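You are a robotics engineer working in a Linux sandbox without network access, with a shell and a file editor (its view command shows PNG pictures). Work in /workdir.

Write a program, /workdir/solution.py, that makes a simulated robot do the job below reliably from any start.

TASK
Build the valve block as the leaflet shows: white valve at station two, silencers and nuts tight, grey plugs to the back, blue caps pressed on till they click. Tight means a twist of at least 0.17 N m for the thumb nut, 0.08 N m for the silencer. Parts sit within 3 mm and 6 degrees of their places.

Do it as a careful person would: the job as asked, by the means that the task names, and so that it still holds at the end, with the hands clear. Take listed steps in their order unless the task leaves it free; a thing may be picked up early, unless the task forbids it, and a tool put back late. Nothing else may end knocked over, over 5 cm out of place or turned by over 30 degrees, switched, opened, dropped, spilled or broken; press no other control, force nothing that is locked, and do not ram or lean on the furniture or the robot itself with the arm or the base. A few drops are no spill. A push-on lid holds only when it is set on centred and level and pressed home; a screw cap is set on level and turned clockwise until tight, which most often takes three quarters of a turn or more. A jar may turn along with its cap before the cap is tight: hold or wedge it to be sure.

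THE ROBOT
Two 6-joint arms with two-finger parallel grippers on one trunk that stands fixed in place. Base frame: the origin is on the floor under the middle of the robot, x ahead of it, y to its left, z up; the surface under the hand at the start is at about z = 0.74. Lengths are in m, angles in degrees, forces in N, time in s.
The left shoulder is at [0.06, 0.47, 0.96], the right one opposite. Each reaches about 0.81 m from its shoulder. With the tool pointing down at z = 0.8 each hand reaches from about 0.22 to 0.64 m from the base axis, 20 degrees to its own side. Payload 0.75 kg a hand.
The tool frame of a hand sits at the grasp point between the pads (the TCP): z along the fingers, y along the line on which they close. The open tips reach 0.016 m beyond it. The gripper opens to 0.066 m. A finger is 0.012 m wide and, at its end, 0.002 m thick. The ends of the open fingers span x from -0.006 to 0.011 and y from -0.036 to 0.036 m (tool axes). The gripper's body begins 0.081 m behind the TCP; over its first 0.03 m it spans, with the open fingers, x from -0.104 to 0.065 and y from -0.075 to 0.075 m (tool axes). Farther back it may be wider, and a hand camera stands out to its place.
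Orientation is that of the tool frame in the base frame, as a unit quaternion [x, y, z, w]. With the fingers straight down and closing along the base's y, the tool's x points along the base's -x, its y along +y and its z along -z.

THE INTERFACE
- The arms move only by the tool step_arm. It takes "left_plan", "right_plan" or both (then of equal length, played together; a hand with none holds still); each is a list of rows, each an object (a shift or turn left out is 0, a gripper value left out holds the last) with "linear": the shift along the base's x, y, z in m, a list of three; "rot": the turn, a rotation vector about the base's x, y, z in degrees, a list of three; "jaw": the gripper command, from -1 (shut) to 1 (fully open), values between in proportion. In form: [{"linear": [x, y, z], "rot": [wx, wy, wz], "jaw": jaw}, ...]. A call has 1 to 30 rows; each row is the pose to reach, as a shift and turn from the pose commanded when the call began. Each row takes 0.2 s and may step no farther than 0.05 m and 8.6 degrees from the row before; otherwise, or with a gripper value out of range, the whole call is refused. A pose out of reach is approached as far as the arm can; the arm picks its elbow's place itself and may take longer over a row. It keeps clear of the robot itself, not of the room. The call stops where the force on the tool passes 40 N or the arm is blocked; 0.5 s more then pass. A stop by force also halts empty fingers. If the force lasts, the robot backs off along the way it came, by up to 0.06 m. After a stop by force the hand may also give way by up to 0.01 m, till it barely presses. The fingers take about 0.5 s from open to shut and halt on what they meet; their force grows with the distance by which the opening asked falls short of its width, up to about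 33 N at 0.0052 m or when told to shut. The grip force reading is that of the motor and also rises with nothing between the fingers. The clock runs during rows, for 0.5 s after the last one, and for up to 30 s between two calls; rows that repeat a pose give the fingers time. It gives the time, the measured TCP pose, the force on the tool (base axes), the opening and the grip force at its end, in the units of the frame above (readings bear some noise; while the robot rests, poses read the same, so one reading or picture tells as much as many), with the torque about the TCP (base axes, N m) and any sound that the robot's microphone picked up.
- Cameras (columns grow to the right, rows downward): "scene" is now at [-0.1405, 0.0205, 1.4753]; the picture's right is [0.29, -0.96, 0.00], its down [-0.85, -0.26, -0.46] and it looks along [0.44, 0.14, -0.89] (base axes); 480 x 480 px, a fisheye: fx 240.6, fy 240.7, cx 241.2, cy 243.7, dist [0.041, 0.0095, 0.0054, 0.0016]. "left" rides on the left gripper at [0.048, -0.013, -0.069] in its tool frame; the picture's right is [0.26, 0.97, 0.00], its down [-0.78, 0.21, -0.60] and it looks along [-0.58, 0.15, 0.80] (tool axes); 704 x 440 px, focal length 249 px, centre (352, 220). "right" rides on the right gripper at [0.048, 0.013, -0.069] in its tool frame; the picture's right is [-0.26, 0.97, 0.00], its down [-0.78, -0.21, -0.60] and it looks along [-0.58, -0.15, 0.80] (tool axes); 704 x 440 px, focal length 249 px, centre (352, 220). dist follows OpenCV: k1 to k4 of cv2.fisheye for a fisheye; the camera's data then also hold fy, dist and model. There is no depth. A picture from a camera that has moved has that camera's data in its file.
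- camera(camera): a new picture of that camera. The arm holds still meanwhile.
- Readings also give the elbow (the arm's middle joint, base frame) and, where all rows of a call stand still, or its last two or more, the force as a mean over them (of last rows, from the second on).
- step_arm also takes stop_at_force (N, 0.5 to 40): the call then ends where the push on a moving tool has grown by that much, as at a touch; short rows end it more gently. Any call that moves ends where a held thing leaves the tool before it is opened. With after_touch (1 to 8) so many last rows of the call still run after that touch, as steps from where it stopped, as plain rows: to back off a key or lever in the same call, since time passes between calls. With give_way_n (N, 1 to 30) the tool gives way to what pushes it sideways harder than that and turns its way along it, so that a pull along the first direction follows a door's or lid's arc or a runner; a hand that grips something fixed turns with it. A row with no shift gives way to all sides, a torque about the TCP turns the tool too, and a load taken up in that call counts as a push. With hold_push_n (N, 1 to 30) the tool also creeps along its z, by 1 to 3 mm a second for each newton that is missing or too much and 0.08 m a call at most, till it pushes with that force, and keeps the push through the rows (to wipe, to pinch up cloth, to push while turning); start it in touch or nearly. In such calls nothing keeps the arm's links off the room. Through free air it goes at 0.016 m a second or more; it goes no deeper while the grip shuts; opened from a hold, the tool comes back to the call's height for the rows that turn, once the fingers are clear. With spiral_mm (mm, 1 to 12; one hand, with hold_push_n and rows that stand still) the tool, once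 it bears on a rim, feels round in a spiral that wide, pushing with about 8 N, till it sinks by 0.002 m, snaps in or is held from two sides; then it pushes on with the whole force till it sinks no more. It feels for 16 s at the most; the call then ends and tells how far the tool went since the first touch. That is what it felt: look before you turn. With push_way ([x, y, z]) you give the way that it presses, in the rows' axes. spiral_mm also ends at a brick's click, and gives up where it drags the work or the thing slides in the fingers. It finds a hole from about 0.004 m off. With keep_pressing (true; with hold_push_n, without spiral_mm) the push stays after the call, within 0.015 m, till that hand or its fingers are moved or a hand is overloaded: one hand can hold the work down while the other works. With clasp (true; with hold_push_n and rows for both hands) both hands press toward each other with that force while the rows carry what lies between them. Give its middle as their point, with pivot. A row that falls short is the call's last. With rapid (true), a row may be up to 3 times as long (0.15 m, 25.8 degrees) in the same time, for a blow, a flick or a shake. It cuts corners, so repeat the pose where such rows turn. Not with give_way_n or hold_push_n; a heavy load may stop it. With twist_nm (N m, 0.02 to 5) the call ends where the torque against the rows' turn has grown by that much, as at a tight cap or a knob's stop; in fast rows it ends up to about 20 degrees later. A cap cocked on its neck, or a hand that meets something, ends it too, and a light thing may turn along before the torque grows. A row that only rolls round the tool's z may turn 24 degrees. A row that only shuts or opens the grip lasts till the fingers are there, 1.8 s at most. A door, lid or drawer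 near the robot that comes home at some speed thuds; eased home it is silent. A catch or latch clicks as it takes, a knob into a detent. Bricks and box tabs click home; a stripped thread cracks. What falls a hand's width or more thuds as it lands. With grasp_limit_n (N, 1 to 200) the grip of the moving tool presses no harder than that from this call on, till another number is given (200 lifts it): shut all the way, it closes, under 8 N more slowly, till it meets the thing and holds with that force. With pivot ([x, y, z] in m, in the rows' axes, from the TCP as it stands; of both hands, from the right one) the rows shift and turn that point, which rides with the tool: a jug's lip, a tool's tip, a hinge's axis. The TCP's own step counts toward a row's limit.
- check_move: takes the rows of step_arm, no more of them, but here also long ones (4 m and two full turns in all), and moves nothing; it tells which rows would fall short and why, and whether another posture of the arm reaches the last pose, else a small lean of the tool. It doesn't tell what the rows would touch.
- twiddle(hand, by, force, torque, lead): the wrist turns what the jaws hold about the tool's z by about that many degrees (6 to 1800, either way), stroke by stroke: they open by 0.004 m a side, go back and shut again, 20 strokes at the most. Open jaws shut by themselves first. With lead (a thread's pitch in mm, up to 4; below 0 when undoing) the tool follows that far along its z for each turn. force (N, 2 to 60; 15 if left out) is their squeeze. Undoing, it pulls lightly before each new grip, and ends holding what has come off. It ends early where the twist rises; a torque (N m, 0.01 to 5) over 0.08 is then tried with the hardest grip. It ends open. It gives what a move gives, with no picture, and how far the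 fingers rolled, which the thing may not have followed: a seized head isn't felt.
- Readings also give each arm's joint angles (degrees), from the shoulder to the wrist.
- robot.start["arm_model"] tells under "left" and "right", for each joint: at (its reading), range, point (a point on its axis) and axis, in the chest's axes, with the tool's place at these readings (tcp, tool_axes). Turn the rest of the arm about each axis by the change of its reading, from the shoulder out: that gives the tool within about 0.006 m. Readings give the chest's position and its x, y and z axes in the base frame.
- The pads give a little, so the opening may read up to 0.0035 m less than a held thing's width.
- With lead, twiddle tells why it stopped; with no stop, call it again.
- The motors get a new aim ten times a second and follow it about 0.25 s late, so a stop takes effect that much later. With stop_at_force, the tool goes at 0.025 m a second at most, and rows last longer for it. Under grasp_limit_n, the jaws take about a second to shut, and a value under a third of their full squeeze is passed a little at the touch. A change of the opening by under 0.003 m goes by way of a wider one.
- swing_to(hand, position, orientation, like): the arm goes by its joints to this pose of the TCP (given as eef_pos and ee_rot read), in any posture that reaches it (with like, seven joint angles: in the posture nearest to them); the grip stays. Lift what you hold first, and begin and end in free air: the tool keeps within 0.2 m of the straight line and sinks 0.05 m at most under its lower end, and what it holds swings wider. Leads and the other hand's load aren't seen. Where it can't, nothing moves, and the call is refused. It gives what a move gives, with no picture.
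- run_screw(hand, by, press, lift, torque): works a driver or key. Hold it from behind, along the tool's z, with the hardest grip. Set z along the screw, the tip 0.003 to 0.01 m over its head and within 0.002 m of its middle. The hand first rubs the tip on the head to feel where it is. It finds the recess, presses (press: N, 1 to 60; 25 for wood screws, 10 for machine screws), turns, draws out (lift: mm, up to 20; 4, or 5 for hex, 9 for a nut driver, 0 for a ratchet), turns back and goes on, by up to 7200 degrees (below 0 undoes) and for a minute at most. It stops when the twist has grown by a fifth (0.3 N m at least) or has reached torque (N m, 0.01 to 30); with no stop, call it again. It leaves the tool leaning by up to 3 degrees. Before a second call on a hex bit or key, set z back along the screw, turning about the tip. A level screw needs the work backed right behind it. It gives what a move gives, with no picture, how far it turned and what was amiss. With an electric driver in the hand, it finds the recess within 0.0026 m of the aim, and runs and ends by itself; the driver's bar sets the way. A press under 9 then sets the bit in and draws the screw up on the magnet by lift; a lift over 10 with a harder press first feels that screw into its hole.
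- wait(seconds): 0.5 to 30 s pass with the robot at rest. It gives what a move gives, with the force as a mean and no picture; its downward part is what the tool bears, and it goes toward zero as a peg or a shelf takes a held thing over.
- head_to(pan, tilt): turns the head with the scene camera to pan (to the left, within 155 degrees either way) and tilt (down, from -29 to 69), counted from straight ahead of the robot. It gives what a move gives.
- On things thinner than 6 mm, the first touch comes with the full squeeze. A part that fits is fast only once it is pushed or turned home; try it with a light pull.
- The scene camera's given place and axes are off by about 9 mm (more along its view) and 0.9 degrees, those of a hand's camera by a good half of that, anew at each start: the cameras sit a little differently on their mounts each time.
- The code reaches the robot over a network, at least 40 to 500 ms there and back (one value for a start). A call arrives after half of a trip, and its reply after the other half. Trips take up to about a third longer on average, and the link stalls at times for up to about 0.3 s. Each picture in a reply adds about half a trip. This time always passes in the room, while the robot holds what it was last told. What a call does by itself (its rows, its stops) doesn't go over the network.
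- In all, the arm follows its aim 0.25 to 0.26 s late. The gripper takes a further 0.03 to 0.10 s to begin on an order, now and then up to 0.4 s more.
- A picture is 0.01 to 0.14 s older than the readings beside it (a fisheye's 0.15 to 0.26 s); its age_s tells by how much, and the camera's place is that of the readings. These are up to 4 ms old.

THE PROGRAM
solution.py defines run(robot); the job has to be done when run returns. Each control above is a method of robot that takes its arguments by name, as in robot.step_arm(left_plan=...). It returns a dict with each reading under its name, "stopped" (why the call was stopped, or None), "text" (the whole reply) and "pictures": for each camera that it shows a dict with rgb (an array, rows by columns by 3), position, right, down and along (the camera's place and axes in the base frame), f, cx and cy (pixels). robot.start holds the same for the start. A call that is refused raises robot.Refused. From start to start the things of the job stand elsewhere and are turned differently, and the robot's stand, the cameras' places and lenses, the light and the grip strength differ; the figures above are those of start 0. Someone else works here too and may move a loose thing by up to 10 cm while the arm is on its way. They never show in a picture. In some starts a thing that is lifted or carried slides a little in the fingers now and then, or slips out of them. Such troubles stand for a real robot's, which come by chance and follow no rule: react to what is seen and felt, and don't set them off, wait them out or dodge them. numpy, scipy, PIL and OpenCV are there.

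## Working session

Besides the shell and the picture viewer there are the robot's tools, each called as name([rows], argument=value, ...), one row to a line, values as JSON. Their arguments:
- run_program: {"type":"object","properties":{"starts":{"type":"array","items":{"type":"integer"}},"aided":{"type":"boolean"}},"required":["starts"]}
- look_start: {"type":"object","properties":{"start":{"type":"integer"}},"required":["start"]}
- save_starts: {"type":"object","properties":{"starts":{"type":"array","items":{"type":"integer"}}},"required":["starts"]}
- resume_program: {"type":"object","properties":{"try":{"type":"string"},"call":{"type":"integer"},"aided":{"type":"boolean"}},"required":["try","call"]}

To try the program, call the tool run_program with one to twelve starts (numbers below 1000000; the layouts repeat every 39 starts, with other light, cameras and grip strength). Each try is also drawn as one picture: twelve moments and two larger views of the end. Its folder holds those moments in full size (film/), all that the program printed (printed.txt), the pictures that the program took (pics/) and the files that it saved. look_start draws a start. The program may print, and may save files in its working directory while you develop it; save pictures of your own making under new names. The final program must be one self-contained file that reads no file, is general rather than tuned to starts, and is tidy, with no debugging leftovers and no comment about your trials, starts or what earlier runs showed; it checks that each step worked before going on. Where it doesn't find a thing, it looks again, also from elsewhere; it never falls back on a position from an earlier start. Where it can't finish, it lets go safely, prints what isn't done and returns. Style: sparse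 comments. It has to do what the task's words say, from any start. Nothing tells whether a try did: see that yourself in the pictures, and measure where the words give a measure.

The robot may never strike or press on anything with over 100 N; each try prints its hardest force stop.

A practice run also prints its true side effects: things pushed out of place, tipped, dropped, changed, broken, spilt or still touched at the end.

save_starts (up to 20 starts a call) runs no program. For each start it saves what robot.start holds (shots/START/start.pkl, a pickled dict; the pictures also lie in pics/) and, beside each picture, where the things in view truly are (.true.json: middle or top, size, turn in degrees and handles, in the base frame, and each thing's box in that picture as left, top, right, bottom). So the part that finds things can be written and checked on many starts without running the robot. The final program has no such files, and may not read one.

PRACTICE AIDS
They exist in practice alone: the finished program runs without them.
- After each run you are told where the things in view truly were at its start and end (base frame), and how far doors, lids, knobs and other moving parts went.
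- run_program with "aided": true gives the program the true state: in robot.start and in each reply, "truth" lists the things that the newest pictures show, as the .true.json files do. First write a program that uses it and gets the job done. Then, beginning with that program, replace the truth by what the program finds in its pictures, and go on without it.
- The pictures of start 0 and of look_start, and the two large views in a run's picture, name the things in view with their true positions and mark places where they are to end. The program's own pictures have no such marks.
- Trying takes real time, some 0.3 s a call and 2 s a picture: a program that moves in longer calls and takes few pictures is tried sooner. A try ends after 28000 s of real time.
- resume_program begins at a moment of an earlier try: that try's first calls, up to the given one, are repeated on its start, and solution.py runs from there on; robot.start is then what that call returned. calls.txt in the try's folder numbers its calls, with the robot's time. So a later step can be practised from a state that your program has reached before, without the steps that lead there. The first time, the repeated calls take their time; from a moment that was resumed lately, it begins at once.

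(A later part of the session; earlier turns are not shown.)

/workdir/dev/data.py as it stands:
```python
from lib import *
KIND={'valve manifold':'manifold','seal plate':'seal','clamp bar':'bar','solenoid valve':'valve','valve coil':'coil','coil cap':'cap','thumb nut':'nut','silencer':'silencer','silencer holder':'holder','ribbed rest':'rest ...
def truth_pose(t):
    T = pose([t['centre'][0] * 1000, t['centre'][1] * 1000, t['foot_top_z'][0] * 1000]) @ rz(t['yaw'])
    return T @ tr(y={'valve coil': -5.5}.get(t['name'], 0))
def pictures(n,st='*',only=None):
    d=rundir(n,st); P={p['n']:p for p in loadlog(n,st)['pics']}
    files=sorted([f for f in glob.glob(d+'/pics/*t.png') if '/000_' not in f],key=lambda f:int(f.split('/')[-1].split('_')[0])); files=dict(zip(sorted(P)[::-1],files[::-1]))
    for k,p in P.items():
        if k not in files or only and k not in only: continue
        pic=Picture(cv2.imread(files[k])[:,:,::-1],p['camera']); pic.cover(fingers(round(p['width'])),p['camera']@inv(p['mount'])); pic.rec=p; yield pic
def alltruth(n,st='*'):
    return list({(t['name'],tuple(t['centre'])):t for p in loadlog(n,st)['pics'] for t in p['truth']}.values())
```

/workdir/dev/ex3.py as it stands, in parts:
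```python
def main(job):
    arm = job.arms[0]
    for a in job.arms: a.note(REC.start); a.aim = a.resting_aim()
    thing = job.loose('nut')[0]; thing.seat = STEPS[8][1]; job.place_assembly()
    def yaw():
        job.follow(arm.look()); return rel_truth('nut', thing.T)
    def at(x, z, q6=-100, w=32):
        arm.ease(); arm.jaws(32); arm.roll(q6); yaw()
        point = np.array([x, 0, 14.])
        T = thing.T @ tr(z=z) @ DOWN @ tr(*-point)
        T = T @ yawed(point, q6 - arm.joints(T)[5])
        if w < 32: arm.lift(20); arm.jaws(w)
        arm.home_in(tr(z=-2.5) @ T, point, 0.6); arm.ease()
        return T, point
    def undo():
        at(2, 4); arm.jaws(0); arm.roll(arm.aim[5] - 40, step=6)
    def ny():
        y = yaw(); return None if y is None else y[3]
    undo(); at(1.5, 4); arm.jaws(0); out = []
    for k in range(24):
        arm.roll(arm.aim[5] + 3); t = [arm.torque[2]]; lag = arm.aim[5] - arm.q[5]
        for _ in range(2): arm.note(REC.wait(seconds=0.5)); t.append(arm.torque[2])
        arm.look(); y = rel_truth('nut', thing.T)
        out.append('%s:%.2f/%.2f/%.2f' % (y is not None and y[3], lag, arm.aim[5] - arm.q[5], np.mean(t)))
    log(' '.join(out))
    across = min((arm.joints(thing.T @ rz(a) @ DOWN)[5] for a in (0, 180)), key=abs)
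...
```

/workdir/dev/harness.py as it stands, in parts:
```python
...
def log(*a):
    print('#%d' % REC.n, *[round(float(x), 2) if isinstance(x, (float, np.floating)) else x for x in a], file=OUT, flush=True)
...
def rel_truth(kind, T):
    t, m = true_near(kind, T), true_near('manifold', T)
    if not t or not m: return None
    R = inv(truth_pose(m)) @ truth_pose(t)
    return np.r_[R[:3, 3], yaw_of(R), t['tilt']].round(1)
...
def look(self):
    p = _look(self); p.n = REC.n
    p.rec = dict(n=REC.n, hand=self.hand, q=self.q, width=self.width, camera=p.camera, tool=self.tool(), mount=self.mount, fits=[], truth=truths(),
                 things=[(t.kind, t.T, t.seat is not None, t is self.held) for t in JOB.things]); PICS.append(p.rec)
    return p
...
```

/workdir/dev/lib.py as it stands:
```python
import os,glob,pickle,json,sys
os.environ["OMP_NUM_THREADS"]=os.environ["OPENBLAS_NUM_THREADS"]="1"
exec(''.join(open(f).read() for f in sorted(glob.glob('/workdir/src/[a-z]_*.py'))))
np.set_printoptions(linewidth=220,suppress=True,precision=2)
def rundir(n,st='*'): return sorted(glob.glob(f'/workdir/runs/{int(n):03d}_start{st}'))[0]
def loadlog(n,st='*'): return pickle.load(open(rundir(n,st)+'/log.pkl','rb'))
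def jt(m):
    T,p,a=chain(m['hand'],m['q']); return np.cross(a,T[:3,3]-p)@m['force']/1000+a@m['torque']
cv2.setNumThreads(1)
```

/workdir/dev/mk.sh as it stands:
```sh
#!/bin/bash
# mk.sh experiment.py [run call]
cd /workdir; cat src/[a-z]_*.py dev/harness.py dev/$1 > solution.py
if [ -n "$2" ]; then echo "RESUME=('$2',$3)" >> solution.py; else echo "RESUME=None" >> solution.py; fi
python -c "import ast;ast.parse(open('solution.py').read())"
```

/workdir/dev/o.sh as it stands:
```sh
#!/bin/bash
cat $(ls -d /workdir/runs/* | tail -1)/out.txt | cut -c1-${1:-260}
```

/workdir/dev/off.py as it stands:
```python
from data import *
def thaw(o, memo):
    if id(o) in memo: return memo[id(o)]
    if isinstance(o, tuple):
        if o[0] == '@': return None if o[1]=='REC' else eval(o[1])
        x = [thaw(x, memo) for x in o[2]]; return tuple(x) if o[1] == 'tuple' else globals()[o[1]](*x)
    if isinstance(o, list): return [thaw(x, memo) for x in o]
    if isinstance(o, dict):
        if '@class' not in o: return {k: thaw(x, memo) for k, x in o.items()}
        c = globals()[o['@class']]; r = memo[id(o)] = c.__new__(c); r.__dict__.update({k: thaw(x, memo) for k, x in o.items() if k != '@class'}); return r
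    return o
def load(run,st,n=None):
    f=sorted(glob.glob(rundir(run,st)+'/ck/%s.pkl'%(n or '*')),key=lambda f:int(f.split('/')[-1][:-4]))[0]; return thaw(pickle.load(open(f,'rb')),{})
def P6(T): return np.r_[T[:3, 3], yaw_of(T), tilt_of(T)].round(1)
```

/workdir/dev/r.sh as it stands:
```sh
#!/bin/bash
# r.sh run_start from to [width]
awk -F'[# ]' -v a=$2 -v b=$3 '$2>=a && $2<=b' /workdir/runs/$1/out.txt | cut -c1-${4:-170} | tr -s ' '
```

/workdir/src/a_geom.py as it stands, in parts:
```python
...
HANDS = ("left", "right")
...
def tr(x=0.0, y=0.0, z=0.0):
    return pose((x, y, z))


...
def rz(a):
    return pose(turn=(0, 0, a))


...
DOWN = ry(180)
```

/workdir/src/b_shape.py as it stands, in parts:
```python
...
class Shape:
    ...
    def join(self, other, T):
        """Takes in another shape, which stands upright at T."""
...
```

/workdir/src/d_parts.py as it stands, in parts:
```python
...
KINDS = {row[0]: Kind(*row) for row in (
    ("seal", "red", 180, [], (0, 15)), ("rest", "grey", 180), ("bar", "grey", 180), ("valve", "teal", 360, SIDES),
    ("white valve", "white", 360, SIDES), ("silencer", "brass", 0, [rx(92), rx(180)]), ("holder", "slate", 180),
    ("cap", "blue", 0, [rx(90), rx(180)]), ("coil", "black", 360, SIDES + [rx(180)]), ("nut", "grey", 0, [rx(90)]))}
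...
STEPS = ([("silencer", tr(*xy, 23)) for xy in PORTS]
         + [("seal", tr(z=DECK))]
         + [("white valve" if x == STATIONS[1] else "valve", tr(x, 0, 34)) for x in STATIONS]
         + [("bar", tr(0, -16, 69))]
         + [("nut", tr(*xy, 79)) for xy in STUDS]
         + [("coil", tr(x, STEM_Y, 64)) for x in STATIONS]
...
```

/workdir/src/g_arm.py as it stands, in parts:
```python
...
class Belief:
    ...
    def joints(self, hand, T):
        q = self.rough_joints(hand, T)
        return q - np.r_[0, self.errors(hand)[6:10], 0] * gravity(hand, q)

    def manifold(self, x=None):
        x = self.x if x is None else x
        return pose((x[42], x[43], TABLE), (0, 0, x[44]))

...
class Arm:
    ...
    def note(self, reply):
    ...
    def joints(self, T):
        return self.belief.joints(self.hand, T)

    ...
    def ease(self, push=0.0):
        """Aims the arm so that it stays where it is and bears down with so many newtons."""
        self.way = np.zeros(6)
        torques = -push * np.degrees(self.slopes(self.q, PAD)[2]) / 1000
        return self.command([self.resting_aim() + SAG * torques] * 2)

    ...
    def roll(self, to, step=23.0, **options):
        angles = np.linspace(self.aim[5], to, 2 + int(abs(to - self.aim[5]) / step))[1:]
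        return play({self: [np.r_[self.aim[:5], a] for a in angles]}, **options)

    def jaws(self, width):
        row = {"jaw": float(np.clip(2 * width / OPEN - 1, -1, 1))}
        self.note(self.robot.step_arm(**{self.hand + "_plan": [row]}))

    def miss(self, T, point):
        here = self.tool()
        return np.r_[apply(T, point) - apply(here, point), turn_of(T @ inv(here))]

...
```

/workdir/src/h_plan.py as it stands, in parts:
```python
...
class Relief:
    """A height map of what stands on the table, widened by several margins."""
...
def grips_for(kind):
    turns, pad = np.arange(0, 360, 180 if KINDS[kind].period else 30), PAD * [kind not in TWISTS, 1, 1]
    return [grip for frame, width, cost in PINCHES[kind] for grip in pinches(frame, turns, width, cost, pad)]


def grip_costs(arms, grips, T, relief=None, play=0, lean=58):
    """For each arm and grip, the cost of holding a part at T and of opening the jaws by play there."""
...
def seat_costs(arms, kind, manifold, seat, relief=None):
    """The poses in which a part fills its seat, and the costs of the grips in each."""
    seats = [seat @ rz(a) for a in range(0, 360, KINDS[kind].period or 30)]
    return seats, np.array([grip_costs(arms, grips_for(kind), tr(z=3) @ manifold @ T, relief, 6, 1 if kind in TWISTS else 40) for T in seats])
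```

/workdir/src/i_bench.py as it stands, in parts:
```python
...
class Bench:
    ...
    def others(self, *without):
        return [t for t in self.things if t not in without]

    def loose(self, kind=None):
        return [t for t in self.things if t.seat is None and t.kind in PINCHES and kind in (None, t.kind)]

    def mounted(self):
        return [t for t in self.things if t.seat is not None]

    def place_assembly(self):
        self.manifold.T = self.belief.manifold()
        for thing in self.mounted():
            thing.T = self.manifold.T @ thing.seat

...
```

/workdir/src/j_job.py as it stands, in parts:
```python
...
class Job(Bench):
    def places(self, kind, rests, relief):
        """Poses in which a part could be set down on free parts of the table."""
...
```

```bash
cd /workdir; dev/o.sh 700 | grep -v home
```

```text
#643 79.0:0.50/0.41/0.07 76.0:0.60/0.60/0.07 73.0:0.50/0.41/0.06 70.0:0.60/0.51/0.05 67.0:0.70/0.34/0.04 64.0:0.80/0.73/0.07 61.0:0.60/0.54/0.07 58.0:0.70/0.68/0.03 55.0:0.80/0.67/0.11 52.0:0.70/0.51/0.05 49.0:0.90/0.71/0.14 46.0:0.80/0.61/0.08 43.0:0.70/0.41/0.10 40.0:1.10/0.71/0.10 37.0:1.40/1.03/0.17 37.0:1.20/0.90/0.15 36.0:0.90/0.60/0.14 36.0:1.00/0.50/0.15 35.0:1.20/0.75/0.13 35.0:1.00/0.59/0.15 34.0:1.10/0.60/0.16 34.0:0.90/0.55/0.10 34.0:0.90/0.70/0.10 34.0:0.50/0.31/0.09
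#669 fast [(0.19, 22.6, 22.9, [1.0, -1.0], 33.0)]
#693 slow [(0.22, 22.9, 21.8, [5.0, -5.0], 31.0)]
#756 deep [(0.27, 21.1, 21.1, [1.0, 2.0], 21.0), (0.36, 21.5, 21.5, [-0.0, -1.0], 16.0), (0.42, 21.5, 21.1, [0.0, 1.0], 12.0)]
#843 short [(0.21, 22.9, 22.9, [-0.0, -1.0], 13.0), (0.25, 22.9, 22.9, [-1.0, -1.0], 13.0), (0.18, 22.9, 22.9, [-2.0, -1.0], 13.0), (0.23, 22.9, 22.9, [-1.0, -1.0], 13.0)]
#879 high [(0.1, 22.9, 22.9, [1.0, -1.0], 13.0)]
```

```bash
cd /workdir && python - <<'E'
s=open('dev/ex3.py').read(); s=s[:s.index("    def undo():")]
s+='''    def ny():
        y = yaw(); return None if y is None else y[3]
    across = min((arm.joints(thing.T @ rz(a) @ DOWN)[5] for a in (0, 180)), key=abs)
    for z in (2.5, 1, 0, -1, -2, -3, -4, -6, -9, -12):
        T, p = at(1.5, z, across - 16); arm.jaws(0); w = arm.width; m = arm.miss(T, p)[:3].round(1); tz = []
        for k in range(2): arm.roll(arm.aim[5] + 16, step=6); tz.append(float(arm.torque[2]))
        log('z', z, m, round(w, 1), tz, ny())
        arm.ease(); arm.jaws(32)
'''
open('dev/ex3.py','w').write(s)
E
dev/mk.sh ex3.py 031_start8 512; dev/r.sh 031_start8 42 260 150 | grep -E "CK|MOVE|roll"
```

```text
#42 CK survey 104 cpu 67
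#42 CK 104 cpu 71
#42 CK 104 cpu 71
#42 MOVE silencer right w 16 [ 391. -262. 740. -0. 0.] lean 0 -> [270. 40. 740. 30. 0.] lean 0 [69. 53. 59. -5. 69. 8.]
#63 MOVE silencer left w 16 [270. 40. 741. 30. 1.] lean 1 -> seat -134.0 lean 0 [-47. 45. 70. 2. 66. -13.]
#121 roll {'twist_nm': 0.07} -68 [-0.07 -0.11 -0.12] 14.8 torque grew by the amount aske
#134 roll {'twist_nm': 0.1} -120 [-0.15 -0.17 -0.08] 14.8 torque grew by the amount aske
#139 CK 298 cpu 77
#139 MOVE silencer right w 16 [ 300. -267. 740. -0. 0.] lean 0 -> seat 134.0 lean 0 [41. 35. 90. -5. 57. 11.]
#212 roll {'twist_nm': 0.07} -10 [ 0.29 -0.13 -0.14] 14.1 torque grew by the amount aske
#222 roll {'twist_nm': 0.1} -105 [-0.19 0.16 -0.05] 14.8 torque grew by the amount aske
#227 CK 441 cpu 82
#227 MOVE seal right w 56 [ 540. -367. 754. 95. 0.] lean 0 -> seat 0.0 lean 0 [ 52. 54. 56. -5. 71. -37.]
```

resume_program(try="031_start8", call=660, aided=true)

```text
start 8: the program ran to its end; ended at 1406 s after 203 calls; force stops 0; side effects: none; picture: runs/036_start8/film.png
truly, at the start (base frame, m): valve manifold middle [0.412, -0.042, 0.785], turned -92.0 degrees; seal plate middle [0.53, -0.37, 0.757], turned -86.0 degrees; clamp bar middle [0.46, -0.375, 0.76], turned -86.0 degrees; solenoid valve middle [0.498, 0.251, 0.772], turned 105.0 degrees; valve coil middle [0.485, 0.175, 0.754], turned -140.0 degrees; solenoid valve middle [0.526, 0.091, 0.772], turned 73.0 degrees; valve coil middle [0.414, 0.352, 0.754], turned 113.0 degrees; solenoid valve middle [0.351, 0.255, 0.772], turned 174.0 degrees; valve coil middle [0.277, 0.354, 0.754], turned 50.0 degrees; solenoid valve middle [0.594, 0.364, 0.772], turned 6.0 degrees; valve coil middle [0.662, 0.242, 0.754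], turned -177.0 degrees; coil cap middle [0.293, 0.127, 0.746], turned -172.0 degrees; coil cap middle [0.247, -0.035, 0.746], turned 103.0 degrees; coil cap middle [0.27, -0.072, 0.746], turned 100.0 degrees; coil cap middle [0.306, -0.041, 0.746], turned 92.0 degrees; thumb nut middle [0.299, -0.13, 0.747], turned -33.0 degrees
truly, at the end (base frame, m): valve manifold middle [0.406, -0.042, 0.785], turned -92.0 degrees; seal plate middle [0.406, -0.042, 0.772], turned -92.0 degrees; clamp bar middle [0.39, -0.041, 0.813], turned -92.0 degrees; solenoid valve middle [0.408, 0.017, 0.806], turned -92.0 degrees; valve coil middle [0.485, 0.175, 0.754], turned -140.0 degrees; solenoid valve middle [0.407, -0.022, 0.806], turned -92.0 degrees; valve coil middle [0.414, 0.352, 0.754], turned 113.0 degrees; solenoid valve middle [0.404, -0.102, 0.806], turned -92.0 degrees; valve coil middle [0.277, 0.354, 0.754], turned 50.0 degrees; solenoid valve middle [0.406, -0.062, 0.806], turned -92.0 degrees; thumb nut middle [0.299, -0.13, 0.747], turned -33.0 degrees; silencer middle [0.419, 0.091, 0.782], turned -81.0 degrees; thumb nut middle [0.393, 0.056, 0.825], turned -81.0 degrees; silencer middle [0.409, -0.176, 0.782], turned 47.0 degrees; leaflet middle [0.708, -0.032, 0.873], turned -79.0 degrees; silencer holder middle [0.369, -0.289, 0.747], turned -119.0 degrees
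```

```bash
cd /workdir; dev/o.sh 200 | grep -v home
```

```text
#529 z 2.5 [-0.2  1.  -0.3] 22.9 [0.18, 0.1] 34.0
#547 z 1 [ 0.4 -1.3 -1.8] 22.9 [0.14, 0.13] 31.0
#567 z 0 [ 0.3 -1.9  0.1] 22.6 [0.19, 0.26] 30.0
#587 z -1 [ 0.8 -1.9 -0.3] 22.6 [0.18, 0.2] 29.0
#611 z -2 [ 0.1 -0.8  2.3] 21.5 [0.39, 0.51] 20.0
#626 z -3 [-0.5  1.3  1.2] 21.5 [0.41, 0.43] 18.0
#643 z -4 [ 0.  -0.8  2.1] 21.1 [0.39, 0.32] 16.0
#662 z -6 [ 0.  -0.4 -0.3] 21.1 [0.4, 0.34] 13.0
#684 z -9 [ 1.  -3.5  2.5] 20.0 [0.18, 0.36] 12.0
#713 z -12 [-0.2  0.3 -1.8] 20.0 [0.24, 0.37] 11.0
```

```bash
cd /workdir && python - <<'E'
s=open('dev/ex3.py').read(); s=s[:s.index("    across = ")]
s=s.replace("thing = job.loose('nut')[0]; thing.seat = STEPS[8][1]; job.place_assembly()","thing = job.mounted()[0]").replace("rel_truth('nut'","rel_truth('silencer'").replace("32","25")
s+='''    across = min((arm.joints(job.manifold.T @ tr(-134, 8, 20) @ rz(a - 34) @ DOWN)[5] for a in (0, 180)), key=abs)
    at(1.5, 27, across + 30); log('start', ny()); arm.jaws(0); arm.roll(arm.aim[5] - 50, step=6)
    at(1.5, 27, across - 30); arm.jaws(0); out = []
    for k in range(20):
        arm.roll(arm.aim[5] + 4); t = [arm.torque[2]]
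        for _ in range(3): arm.note(REC.wait(seconds=0.5)); t.append(arm.torque[2])
        arm.look(); y = rel_truth('silencer', thing.T)
        out.append('%s:%.2f' % (y is not None and y[3], np.mean(t)))
    log(' '.join(out))
    for z, a in ((33, 0), (20, 0), (16, 0), (11, 0), (11, 10), (11, 0)):
        T, p = at(2, z, across - 16 + a); arm.jaws(0); w = arm.width; m = arm.miss(T, p)[:3].round(1); tz = []
        for k in range(4): arm.roll(arm.aim[5] + 8, step=6); tz.append((float(arm.torque[2]), round(arm.width, 1)))
        log('z', z, m, round(w, 1), tz, ny())
        arm.ease(); arm.jaws(25)
'''
open('dev/ex3.py','w').write(s)
E
dev/mk.sh ex3.py 031_start8 139
```

```text
(no output)
```

resume_program(try="031_start8", call=139, aided=true)

```text
start 8: the program ran to its end; ended at 576 s after 252 calls; force stops 0; side effects: none; picture: runs/037_start8/film.png
truly, at the start (base frame, m): valve manifold middle [0.412, -0.042, 0.785], turned -92.0 degrees; seal plate middle [0.53, -0.37, 0.757], turned -86.0 degrees; clamp bar middle [0.46, -0.375, 0.76], turned -86.0 degrees; solenoid valve middle [0.498, 0.251, 0.772], turned 105.0 degrees; valve coil middle [0.485, 0.175, 0.754], turned -140.0 degrees; solenoid valve middle [0.526, 0.091, 0.772], turned 73.0 degrees; valve coil middle [0.414, 0.352, 0.754], turned 113.0 degrees; solenoid valve middle [0.351, 0.255, 0.772], turned 174.0 degrees; valve coil middle [0.277, 0.354, 0.754], turned 50.0 degrees; solenoid valve middle [0.594, 0.364, 0.772], turned 6.0 degrees; valve coil middle [0.662, 0.242, 0.754], turned -177.0 degrees; coil cap middle [0.293, 0.127, 0.746], turned -172.0 degrees; coil cap middle [0.247, -0.035, 0.746], turned 103.0 degrees; coil cap middle [0.27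, -0.072, 0.746], turned 100.0 degrees; coil cap middle [0.306, -0.041, 0.746], turned 92.0 degrees; thumb nut middle [0.299, -0.13, 0.747], turned -33.0 degrees
truly, at the end (base frame, m): valve manifold middle [0.412, -0.043, 0.785], turned -92.0 degrees; seal plate middle [0.53, -0.37, 0.757], turned -86.0 degrees; clamp bar middle [0.46, -0.375, 0.76], turned -86.0 degrees; solenoid valve middle [0.498, 0.251, 0.772], turned 105.0 degrees; solenoid valve middle [0.526, 0.091, 0.772], turned 73.0 degrees; valve coil middle [0.414, 0.352, 0.754], turned 113.0 degrees; solenoid valve middle [0.351, 0.255, 0.772], turned 174.0 degrees; valve coil middle [0.277, 0.354, 0.754], turned 50.0 degrees; coil cap middle [0.247, -0.035, 0.746], turned 103.0 degrees; coil cap middle [0.27, -0.072, 0.746], turned 100.0 degrees; coil cap middle [0.306, -0.041, 0.746], turned 92.0 degrees; thumb nut middle [0.299, -0.13, 0.747], turned -33.0 degrees; silencer middle [0.424, 0.091, 0.782], turned -81.0 degrees; thumb nut middle [0.239, -0.167, 0.747], turned 129.0 degrees; silencer middle [0.292, -0.267, 0.759], turned -107.0 degrees; leaflet middle [0.708, -0.032, 0.873], turned -79.0 degrees
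```

```bash
cd /workdir; dev/o.sh 400 | grep -v home
```

```text
#149 start None
#267 False:0.04 False:0.04 False:0.06 False:0.07 False:0.00 False:0.03 False:0.05 False:0.02 False:0.12 False:0.11 False:0.12 False:0.14 False:0.14 False:0.18 False:0.21 False:0.20 False:0.22 False:0.20 False:0.15 False:0.08
#282 z 33 [-0.3  0.4 -0.9] 14.8 [(0.09, 14.8), (0.06, 14.4), (0.21, 14.4), (0.2, 14.8)] None
#301 z 20 [-0.9 -0.7  0.4] 15.2 [(0.07, 15.2), (0.11, 15.2), (0.18, 15.2), (0.18, 15.2)] None
#318 z 16 [-0.8 -1.2 -0.2] 15.5 [(0.1, 15.5), (0.09, 15.2), (0.18, 15.2), (0.13, 15.5)] None
#337 z 11 [0.1 0.1 0.2] 18.1 [(0.11, 18.1), (0.03, 17.8), (0.05, 16.6), (0.18, 16.3)] None
#373 z 11 [ 0.6  1.4 -2.4] 17.8 [(0.02, 17.4), (0.02, 16.6), (0.27, 16.3), (0.36, 16.6)] None
#389 z 11 [ 0.8  0.5 -1.3] 18.1 [(0.12, 18.1), (0.04, 17.8), (-0.01, 16.6), (0.15, 16.3)] None
```

```bash
cd /workdir/dev; cat > slips.py <<'E'
from lib import *
for d in sorted(glob.glob('/workdir/runs/%s*'%(sys.argv[1] if len(sys.argv)>1 else ''))):
    try: L=pickle.load(open(d+'/log.pkl','rb')); L=L['log'] if isinstance(L,dict) else L
    except Exception: continue
    shut={}
    for e in L:
        if not isinstance(e,dict) or 'r' not in e or 'clock' not in e['r']: continue
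        r=e['r']
        for h in HANDS:
            pl=e['k'].get(h+'_plan')
            if pl and pl[-1].get('jaw')==-1: shut[h]=r
            if pl and r['stopped'] and 'left the tool' in r['stopped'] and h in shut:
                s=shut[h]; print(d.split('/')[-1],e['n'],'w',s[h+'_gripper_width'],'dt %.1f'%(r['clock']-s['clock']),(1000*(np.array(r[h+'_eef_pos'])-s[h+'_eef_pos'])).round(),r.get('heard'))
E
python slips.py; cat > /tmp/t.py <<'E'
from off import *
j=load(31,14,238)
for t in j.things: print(t.kind,P6(t.T).round(),end='; ')
g=grips_for('silencer')
for t in j.loose('silencer'):
    print(grip_costs(j.arms,g,t.T).min(1),grip_costs(j.arms,g,t.T,Relief(j.others(t)),12).min(1))
for k in (0,1): print(seat_costs(j.arms,'silencer',j.manifold.T,STEPS[k][1],Relief(j.things))[1].min((0,2)))
print({tuple(T[:2,3]) for T in j.places('silencer',KINDS['silencer'].rests[:1],Relief(j.things))})
E
python - < /tmp/t.py
```

```text
020_start8 76 w 0.0144 dt 3.4 [4. 1. 2.] None
022_start8 136 w 0.0551 dt 6.1 [ -11. -136.  117.] None
024_start8 172 w 0.0211 dt 3.1 [ 1. -1. 44.] None
026_start14 82 w 0.0148 dt 4.6 [-34. -25.  -1.] None
031_start0 56 w 0.0214 dt 2.4 [ 1.  0. 42.] None
031_start0 909 w 0.0151 dt 2.9 [ 1.  0. 38.] None
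031_start8 682 w 0.0207 dt 0.9 [ 3. -1.  3.] None
031_start8 694 w 0.0229 dt 3.9 [-12.  -7.   4.] None
031_start8 783 w 0.0229 dt 1.8 [ 1.  1. 38.] None
033_start8 600 w 0.0229 dt 9.0 [-2. 12.  1.] None
manifold [457.  57. 740. -88.   0.]; leaflet [830.   6. 740. -98.   0.]; seal [ 634. -303.  754.  102.    0.]; rest [ 609. -308.  740.  102.    0.]; bar [ 565. -317.  754.  102.    0.]; valve [579. 357. 740.  39.   0.]; valve [472. 308. 740.  94.   0.]; valve [679. 282. 739.  45.   0.]; white valve [575. 263. 740.  40.   0.]; silencer [ 396. -201.  740.   -0.    0.]; silencer [ 477. -266.  739.   -0.    0.]; holder [ 385. -222.  739.   76.    0.]; cap [351. -23. 743.   0.   1.]; cap [366.  84. 740.   0.   0.]; cap [412. 269. 741.  60.   1.]; cap [ 602. -169.  740.  -30.    1.]; coil [354.  31. 739.  55.   0.]; coil [498. 257. 740.  65.   0.]; coil [463. 407. 739. 137.   0.]; nut [ 466. -143.  740.   -0.    0.]; nut [ 460. -210.  743.  -30.    0.]; coil [365. 181. 739. 135.   0.]; [ inf 0.04] [ inf 0.04]
[ inf 0.02] [ inf 0.02]
[0.04  inf]
[ inf 1.12]
{(np.float64(580.0), np.float64(0.0)), (np.float64(590.0), np.float64(-70.0)), (np.float64(360.0), np.float64(-80.0)), (np.float64(570.0), np.float64(70.0)), (np.float64(650.0), np.float64(-10.0)), (np.float64(580.0), np.float64(140.0)), (np.float64(640.0), np.float64(60.0)), (np.float64(400.0), np.float64(-140.0))}
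```

```bash
cd /workdir && wc -l src/*.py && cat src/a_geom.py src/b_shape.py src/c_kin.py src/d_parts.py
```

```text
  105 src/a_geom.py
  136 src/b_shape.py
   44 src/c_kin.py
  152 src/d_parts.py
  199 src/e_vision.py
   96 src/f_find.py
  260 src/g_arm.py
   94 src/h_plan.py
  231 src/i_bench.py
  348 src/j_job.py
   10 src/k_run.py
 1675 total
"""Builds the valve block with two arms. Lengths are in mm, angles in degrees."""
import collections
import contextlib
import functools
import itertools
import operator

import cv2
import numpy as np
from scipy.optimize import lsq_linear
from scipy.spatial import ConvexHull
from scipy.spatial.transform import Rotation

HANDS = ("left", "right")
TABLE = 740.0
UP = np.array([0.0, 0.0, 1.0])
norm = np.linalg.norm


class Trouble(Exception):
    """A step didn't work."""


# ---------------------------------------------------------------- poses

def pose(shift=(0, 0, 0), turn=(0, 0, 0)):
    T = np.eye(4)
    T[:3, :3] = cv2.Rodrigues(np.radians(np.asarray(turn, float)))[0]
    T[:3, 3] = shift
    return T


def tr(x=0.0, y=0.0, z=0.0):
    return pose((x, y, z))


def rx(a):
    return pose(turn=(a, 0, 0))


def ry(a):
    return pose(turn=(0, a, 0))


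def rz(a):
    return pose(turn=(0, 0, a))


def inv(T):
    out = np.eye(4)
    out[:3, :3] = T[:3, :3].T
    out[:3, 3] = -T[:3, 3] @ T[:3, :3]
    return out


def apply(T, points):
    return np.asarray(points, float) @ T[:3, :3].T + T[:3, 3]


def yawed(point, yaw):
    return pose(point, (0, 0, yaw)) @ pose(-np.asarray(point))


def turn_of(T):
    return Rotation.from_matrix(T[:3, :3]).as_rotvec(degrees=True)


def twist_of(T):
    return np.r_[T[:3, 3], turn_of(T)]


def yaw_of(T):
    return np.degrees(np.arctan2(T[1, 0], T[0, 0]))


def tilt_of(T):
    return np.degrees(np.arccos(np.clip(T[2, 2], -1, 1)))


def wrap(a, period=360.0):
    return (a + period / 2) % period - period / 2


def unit(v):
    v = np.asarray(v, float)
    return v / np.maximum(norm(v, axis=-1, keepdims=True), 1e-9)


def lattice(*axes):
    return np.array(list(itertools.product(*axes)), float)


def spread(*sigmas):
    return np.diag(np.square(np.array(sigmas, float)))


def about(frame, cov):
    """The covariance of a shift and turn in the given frame, as seen from the frame outside it."""
    R = frame[:3, :3]
    A = np.block([[R, np.radians(np.cross(frame[:3, 3], R.T).T)], [0 * R, R]])
    return A @ cov @ A.T


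DOWN = ry(180)


# ---------------------------------------------------------------- shapes

# Ranges of blueness, greenness and brightness, on a log scale and counted from the mat's.
COLOURS = {"mat": (-0.06, 0.06, -0.04, 0.04, -0.6, 0.3), "teal": (0.15, 1, 0.21, 1, -1.3, 0.6),
           "blue": (0.45, 2, -0.2, 0.18, -1.4, 0.6), "red": (-2, -0.65, -1, -0.13, -1.2, 0.5),
           "brass": (-2, -0.55, 0.08, 0.5, -1.3, 0.7), "black": (-0.35, 0.1, -0.06, 0.05, -3, -0.45),
           "white": (-0.5, -0.2, -0.05, 0.05, 0.05, 1.2), "grey": (-0.5, -0.12, -0.05, 0.07, -0.7, 1),
           "slate": (-0.28, -0.1, -0.05, 0.02, -1.2, 0.15)}


def thinned(rows, most):
    return rows[np.arange(len(rows)) * 0.618034 % 1 * len(rows) < most]


class Shape:
    """Convex solids, with points on their edges and coloured points on their faces."""

    def __init__(self, spacing=2.0):
        self.spacing = spacing
        self.hulls, self.corners, self.barrels = [], [], []
        self.edges = np.zeros((0, 14))  # point, tangent, two face normals, polarity, weight
        self.skin = np.zeros((0, 8))  # point, normal, area, colour

    def solid(self, corners):
        corners = np.asarray(corners, float)
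        self.corners.append(corners)
        self.hulls.append(np.unique(ConvexHull(corners).equations.round(5), axis=0))
        self.points = np.vstack(self.corners)
        self.middle = (self.points.min(0) + self.points.max(0)) / 2
        self.radius = norm(self.points - self.middle, axis=1).max()
        return self

    def edge(self, points, tangent, one, other, polarity=0, weight=1.0):
        columns = [np.broadcast_to(c, points.shape) for c in (points, unit(tangent), one, other)]
        columns.append(np.tile([polarity, weight], (len(points), 1)))
        if weight:
            self.edges = np.vstack([self.edges, np.hstack(columns)])
        return self

    def paint(self, points, normal, area, colour):
        if colour:
            same = np.tile([area / len(points), list(COLOURS).index(colour)], (len(points), 1))
            self.skin = np.vstack([self.skin, np.c_[points, np.broadcast_to(normal, points.shape), same]])

    def steps(self, length, least=2):
        n = max(least, round(length / self.spacing))
        return (np.arange(n)[:, None] + 0.5) / n

    def line(self, a, b, one, other, polarity=0, weight=1.0):
        a, b = np.asarray(a, float), np.asarray(b, float)
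        return self.edge(a + self.steps(norm(b - a)) * (b - a), b - a, one, other, polarity, weight)

    def patch(self, corner, u, v, colour):
        grid = [corner + s * u + t * v for s in self.steps(norm(u) / 2.5, 1) for t in self.steps(norm(v) / 2.5, 1)]
        self.paint(np.array(grid), unit(np.cross(u, v)), norm(np.cross(u, v)), colour)

    def box(self, xs, ys, zs, colour, top=1.0, sides=1.0, foot=0.5):
        ring = np.array([[xs[i], ys[j], zs[0]] for i, j in ((0, 0), (1, 0), (1, 1), (0, 1))], float)
        rise = UP * (zs[1] - zs[0])
        out = unit(np.cross(np.roll(ring, -1, 0) - ring, UP))
        for i, (a, b) in enumerate(zip(ring, np.roll(ring, -1, 0))):
            self.line(a + rise, b + rise, UP, out[i], 0, top)
            self.line(a, b, -UP, out[i], 0, foot)
            self.line(a, a + rise, out[i - 1], out[i], 0, sides)
            self.patch(a, b - a, rise, colour)
        self.patch(ring[0] + rise, ring[1] - ring[0], ring[3] - ring[0], colour)
        self.patch(ring[0], ring[3] - ring[0], ring[1] - ring[0], colour)
        return self.solid(np.vstack([ring, ring + rise]))

    def spokes(self, radius):
        a = 2 * np.pi * self.steps(2 * np.pi * radius, 12)
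        return np.hstack([np.cos(a), np.sin(a), 0 * a])

    def hole(self, centre, radius, polarity=1, weight=1.0, face=UP):
        out = self.spokes(radius)
        return self.edge(centre + radius * out, np.cross(face, out), face, face, polarity, weight)

    def barrel(self, xy, radius, zs, colour, top=1.0, sides=1.0, foot=0.5):
        out = self.spokes(radius)
        low, high = (np.r_[xy, z] + radius * out for z in zs)
        self.edge(high, np.cross(UP, out), UP, out, 0, top)
        self.edge(low, np.cross(UP, out), -UP, out, 0, foot)
        if sides:
            self.barrels.append((np.array(xy, float), radius, zs[0] + self.steps(zs[1] - zs[0]) * (zs[1] - zs[0]), sides))
        levels = self.steps((zs[1] - zs[0]) / 2.5, 1)
        for t in levels:
            self.paint((low + t * (high - low))[::2], out[::2], 6.3 * radius * (zs[1] - zs[0]) / len(levels), colour)
        for rim, face in ((high, UP), (low, -UP)):
            self.paint((rim - 0.35 * radius * out)[::2], face, 3.1 * radius ** 2, colour)
        a = np.radians(np.arange(0, 360, 30))
        return self.solid([[xy[0] + radius * np.cos(t), xy[1] + radius * np.sin(t), z] for t in a for z in zs])

    def join(self, other, T):
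        """Takes in another shape, which stands upright at T."""
        def moved(rows, vectors):
            out = rows.copy()
            out[:, :3 * vectors] = (rows[:, :3 * vectors].reshape(-1, 3) @ T[:3, :3].T).reshape(len(rows), -1)
            return out + np.r_[T[:3, 3], np.zeros(rows.shape[1] - 3)]

        self.edges, self.skin = np.vstack([self.edges, moved(other.edges, 4)]), np.vstack([self.skin, moved(other.skin, 2)])
        self.barrels += [(apply(T, (*xy, 0))[:2], radius, zs + T[2, 3], weight) for xy, radius, zs, weight in other.barrels]
        for corners in other.corners:
            self.solid(apply(T, corners))
        return self

    def hides(self, eye, points, margin=-0.3):
        """Which points lie behind one of the solids as seen from the eye."""
        hidden = np.zeros(len(points), bool)
        for planes in self.hulls:
            start = (planes[:, :3] @ eye + planes[:, 3] - margin)[:, None]
            slope = planes[:, :3] @ (points - eye).T
            t = -start / np.where(np.abs(slope) < 1e-9, 1e-9, slope)
            hidden |= np.where(slope < 0, t, 0).max(0) < np.where(slope >= 0, t, 1).min(0)
        return hidden

    def outline(self, eye, most=9999):
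        """The edge points that the eye sees, with the silhouettes of the round solids."""
        sight = unit(eye - self.edges[:, :3])
        facing = np.maximum((sight * self.edges[:, 6:9]).sum(1), (sight * self.edges[:, 9:12]).sum(1))
        rows = [self.edges[facing > 0.05]]
        for xy, radius, heights, weight in self.barrels:
            d = eye[:2] - xy
            if norm(d) > 1.2 * radius:
                for a in np.arctan2(d[1], d[0]) + np.array([-1, 1]) * np.arccos(radius / norm(d)):
                    row = np.r_[xy + radius * np.array([np.cos(a), np.sin(a)]), 0, UP, UP, UP, 0, weight]
                    rows.append(row + heights * np.eye(14)[2])
        rows = thinned(np.vstack(rows), most)
        return rows[~self.hides(eye, rows[:, :3])]

    def face(self, eye, most):
        """The skin points that the eye sees, each with the area that it sees of it."""
        skin = thinned(self.skin, 4 * most)
        skin[:, 6] *= (unit(eye - skin[:, :3]) * skin[:, 3:6]).sum(1)
        skin = skin[skin[:, 6] > 0]
        return skin[~self.hides(eye, skin[:, :3])]


# ---------------------------------------------------------------- kinematics

SHOULDER = {"left": np.array([60.0, 470.0, 960.0]), "right": np.array([60.0, -470.0, 960.0])}
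UPPER_ARM, FOREARM, HAND, CRANK = 305.9, 300.0, 199.8, 11.27
JOINT_LOW = np.array([-170, -100, 28, -170, 8, -172])
JOINT_HIGH = np.array([170, 68, 170, 170, 123, 172])


def chain(hand, q):
    """The tool's pose, and a point and the direction of each joint's axis."""
    T, points, axes = pose(SHOULDER[hand]), [], []
    for angle, k, length in zip(q + np.array([0, CRANK, -CRANK, 0, 0, 0]), (2, 1, 1, 2, 1, 2),
                                (0, UPPER_ARM, FOREARM, 0, HAND, 0)):
        points.append(T[:3, 3])
        axes.append(T[:3, k])
        T = T @ (rz(angle) if k == 2 else ry(angle)) @ tr(z=length)
    return T, np.array(points), np.array(axes)


def forward(hand, q):
    return chain(hand, q)[0]


def backward(hand, T):
    """Joint angles for one pose or many; the elbow comes out straight where it is too far."""
    w = T[..., :3, 3] - HAND * T[..., :3, 2] - SHOULDER[hand]
    d = np.clip(norm(w, axis=-1), 50, UPPER_ARM + FOREARM - 1e-6)
    waist = np.arctan2(w[..., 1], w[..., 0])
    bend = np.arccos((d * d - UPPER_ARM ** 2 - FOREARM ** 2) / (2 * UPPER_ARM * FOREARM))
    lift = np.arccos(unit(w)[..., 2]) - np.arccos((d * d + UPPER_ARM ** 2 - FOREARM ** 2) / (2 * d * UPPER_ARM))
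    x, y, z = np.moveaxis(T[..., :3, :3], (-2, -1), (0, 1))
    x, y = np.cos(waist) * x + np.sin(waist) * y, np.cos(waist) * y - np.sin(waist) * x
    x, z = np.cos(lift + bend) * x - np.sin(lift + bend) * z, np.sin(lift + bend) * x + np.cos(lift + bend) * z
    wrist = np.arctan2(y[2], x[2]), np.arccos(np.clip(z[2], -1, 1)), np.arctan2(z[1], -z[0])
    return np.degrees(np.stack([waist, lift, bend, *wrist], -1)) - [0, CRANK, -CRANK, 0, 0, 0]


def strain(q):
    """What a posture costs: more with the elbow nearly straight or a joint near its end."""
    room = np.minimum(q - JOINT_LOW, JOINT_HIGH - q)
    cost = (np.maximum(0, 1 - room / (10, 3, 32, 80, 20, 22)) ** 2).sum(-1) * 14 + abs(q[..., 5]) / 200
    return np.where(room.min(-1) > 0, cost, np.inf)


# ---------------------------------------------------------------- the parts

STATIONS = (-60, -20, 20, 60)
PORTS = ((-134, 8), (134, 8))
STUDS = ((-98, -16), (98, -16))
DECK, STEM_Y = 30, 12


def manifold_shape():
    s = Shape(4.0).box((-157.8, 157.8), (-49.8, 49.8), (0, 6), "grey", sides=0)
    s.box((-149.8, 149.8), (-29.8, 29.8), (6, DECK), "grey")
    s.solid(list(itertools.product((-73, 73), (-46, -30), (9, 19))))
    s.spacing = 1.5
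    for x in STATIONS:
        for y in (-10, 0, 10):
            s.hole((x, y, DECK), 2.5)
        for y in (-20, 20):
            s.barrel((x, y), 2.4, (DECK, 39.3), None, 0.3, 0.3, 0.3)
    for port, stud in zip(PORTS, STUDS):
        s.hole((*port, DECK), 4.9)
        s.barrel(stud, 6.8, (DECK, 69), None, 0.2, 0.2, 0.2).barrel(stud, 2.8, (69, 90.6), None)
    return s


def silencer_shape():
    s = Shape(1.5).barrel((0, 0), 4.7, (0, 7), "brass", top=0).barrel((0, 0), 9, (7, 12), "brass", 0.1, 0.1, 0.1)
    return s.barrel((0, 0), 8.05, (12, 36), "brass").hole((0, 0, 38), 6.5, 0)


def seal_shape():
    s = Shape(3.0).box((-76, 76), (-28, 28), (0, 4), "red", sides=0)
    s.spacing = 1.5
    for x, y in itertools.product(STATIONS, range(-20, 21, 10)):
        s.hole((x, y, 4), 2.55, 0)
    return s


def valve_shape(colour):
    s = Shape().box((-10.9, 10.9), (-27.8, 27.8), (0, 9.7), None, top=0.6)
    s.box((-10.85, 10.85), (-27.7, 27.7), (9.7, 31.1), colour, foot=0)
    s.box((-10.6, 10.6), (-27.6, -3), (31.8, 34.5), colour, sides=0, foot=0.2)
    s.spacing = 1.3
    return s.barrel((0, STEM_Y), 4.4, (32, 63.4), None, sides=0.5, foot=0.2).hole((0, STEM_Y, 65), 3.5, 0, 0.5)


def bar_shape():
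    s = Shape(3.0).box((-107.9, 107.9), (-7.9, 7.9), (0, 10), "grey")
    s.spacing = 1.0
    return s.hole((-98, 0, 10), 3.45, 0).hole((98, 0, 10), 3.45, 0)


def nut_shape():
    s = Shape(1.5).barrel((0, 0), 11.65, (1, 12.6), None, 0.3, 0.6, 0.3).hole((0, 0, 14), 10.7, 0)
    s.paint(np.vstack([r * s.spokes(r) + 14 * UP for r in (6, 8.5)]), UP, 330, "grey")
    s.spacing = 0.7
    return s.hole((0, 0, 14), 3.15)


def coil_shape():
    s = Shape().box((-11, 11), (-13, 13), (0, 27.8), "black").box((-8, 8), (13, 24.2), (9.2, 23.8), "grey")
    s.spacing = 1.2
    s.hole((0, 0, 27.8), 4.85).hole((0, 0, 0), 4.85, face=-UP)
    return s.barrel((0, 19.1), 2.2, (23.8, 25.5), None, 0.5, 0, 0)


def cap_shape():
    s = Shape(1.5).barrel((0, 0), 8.9, (0.5, 11.2), "blue", top=0.5).hole((0, 0, 12), 8.35, 0)
    s.paint(np.array([[0, 0, 12.0]]), UP, 100, "blue")
    return s.hole((0, 0, 0), 4.5, face=-UP)


def holder_shape():
    s = Shape(3.0).box((-45, 45), (-20, 20), (0, 14), "slate")
    s.spacing = 1.5
    return s.hole((-22, 0, 14), 6.2).hole((22, 0, 14), 6.2)


def rest_shape():
    s = Shape(4.0).box((-95, 95), (-62, 62), (0, 3), "grey", sides=0, foot=0)
    for x in (-50, 50):
        s.box((x - 4, x + 4), (-60, 60), (3, 15), None, sides=0)
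    return s


def leaflet_shape():
    s = Shape(8.0)
    for low in range(0, 264, 22):
        s.solid([(x, side * (97 - 0.36 * z), z) for x in (-210, 210) for side in (-1, 1) for z in (low, low + 22)])
    sheet, face = [(-210, -2, 264), (-210, -97, 0), (210, -97, 0), (210, -2, 264)], unit((0, -1, 0.36))
    for a, b in zip(sheet, sheet[1:]):
        s.line(a, b, face, face)
    return s


SHAPES = {"manifold": manifold_shape(), "silencer": silencer_shape(), "seal": seal_shape(),
          "valve": valve_shape("teal"), "white valve": valve_shape("white"), "bar": bar_shape(),
          "nut": nut_shape(), "coil": coil_shape(), "cap": cap_shape(),
          "holder": holder_shape(), "rest": rest_shape(), "leaflet": leaflet_shape()}


class Kind:
    """A kind of thing: its colour, the turn after which it looks the same, and how it can lie."""

    def __init__(self, name, colour, period, turns=(), levels=(0,)):
        self.colour, self.period, self.levels = colour, period, levels
        shape = SHAPES[name]
        self.rests = [tr(*-apply(R, shape.middle)[:2], -apply(R, shape.points)[:, 2].min()) @ R for R in turns]
        self.rests.insert(0, tr(*-shape.middle[:2]))


SIDES = [ry(90), ry(-90), rx(90), rx(-90)]
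KINDS = {row[0]: Kind(*row) for row in (
    ("seal", "red", 180, [], (0, 15)), ("rest", "grey", 180), ("bar", "grey", 180), ("valve", "teal", 360, SIDES),
    ("white valve", "white", 360, SIDES), ("silencer", "brass", 0, [rx(92), rx(180)]), ("holder", "slate", 180),
    ("cap", "blue", 0, [rx(90), rx(180)]), ("coil", "black", 360, SIDES + [rx(180)]), ("nut", "grey", 0, [rx(90)]))}
# Where a part is pinched: a frame between the pads, which close along its y, the width there and a cost.
PINCHES = {"silencer": [(tr(z=27), 16, 0)], "bar": [(tr(z=5), 16, 0)], "nut": [(tr(z=7), 24, 0)],
           "seal": [(tr(z=0.5 - abs(a) / 2) @ rx(a), 56, 2 * abs(a)) for a in (0, 3, -3, 11, -11)],
           "valve": [(tr(0, -4, 24) @ rz(90), 22, 0), (tr(z=22), 56, 2)], "cap": [(tr(z=6), 18, 0)],
           "coil": [(tr(z=16) @ rz(90), 22, 0), (tr(0, 5.5, 16), 37, 2)]}
# How far over its seat a part meets its pin, stud or port, and how low it must sink to be on it.
ENTRIES = {"silencer": (7, 5.7), "seal": (10, 6), "valve": (7, 3.5), "bar": (22, 6), "nut": (12, 9),
           "coil": (35, 6), "cap": (7, 6)}
PINCHES["white valve"], ENTRIES["white valve"] = PINCHES["valve"], ENTRIES["valve"]
TWISTS = {"silencer": 0.1, "nut": 0.21}

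# The leaflet's steps: each part and its seat in the manifold's frame.
STEPS = ([("silencer", tr(*xy, 23)) for xy in PORTS]
         + [("seal", tr(z=DECK))]
         + [("white valve" if x == STATIONS[1] else "valve", tr(x, 0, 34)) for x in STATIONS]
         + [("bar", tr(0, -16, 69))]
         + [("nut", tr(*xy, 79)) for xy in STUDS]
         + [("coil", tr(x, STEM_Y, 64)) for x in STATIONS]
         + [("cap", tr(x, STEM_Y, 92)) for x in STATIONS])
COUNTS = collections.Counter([kind for kind, _ in STEPS] + ["rest", "holder"])


def headings(kind, rest, step):
    """Yaws at about that step, without those that look alike."""
    period = KINDS[kind].period if abs(rest[2, 2]) > 0.9 else 360
    return np.linspace(0, period, max(1, round(period / step)), endpoint=False)


class Thing:
    def __init__(self, kind, T, score=0.0):
        self.kind, self.shape, self.T, self.score = kind, SHAPES[kind], T, score
        self.seat = None

    def middle(self):
        return apply(self.T, self.shape.middle)
```

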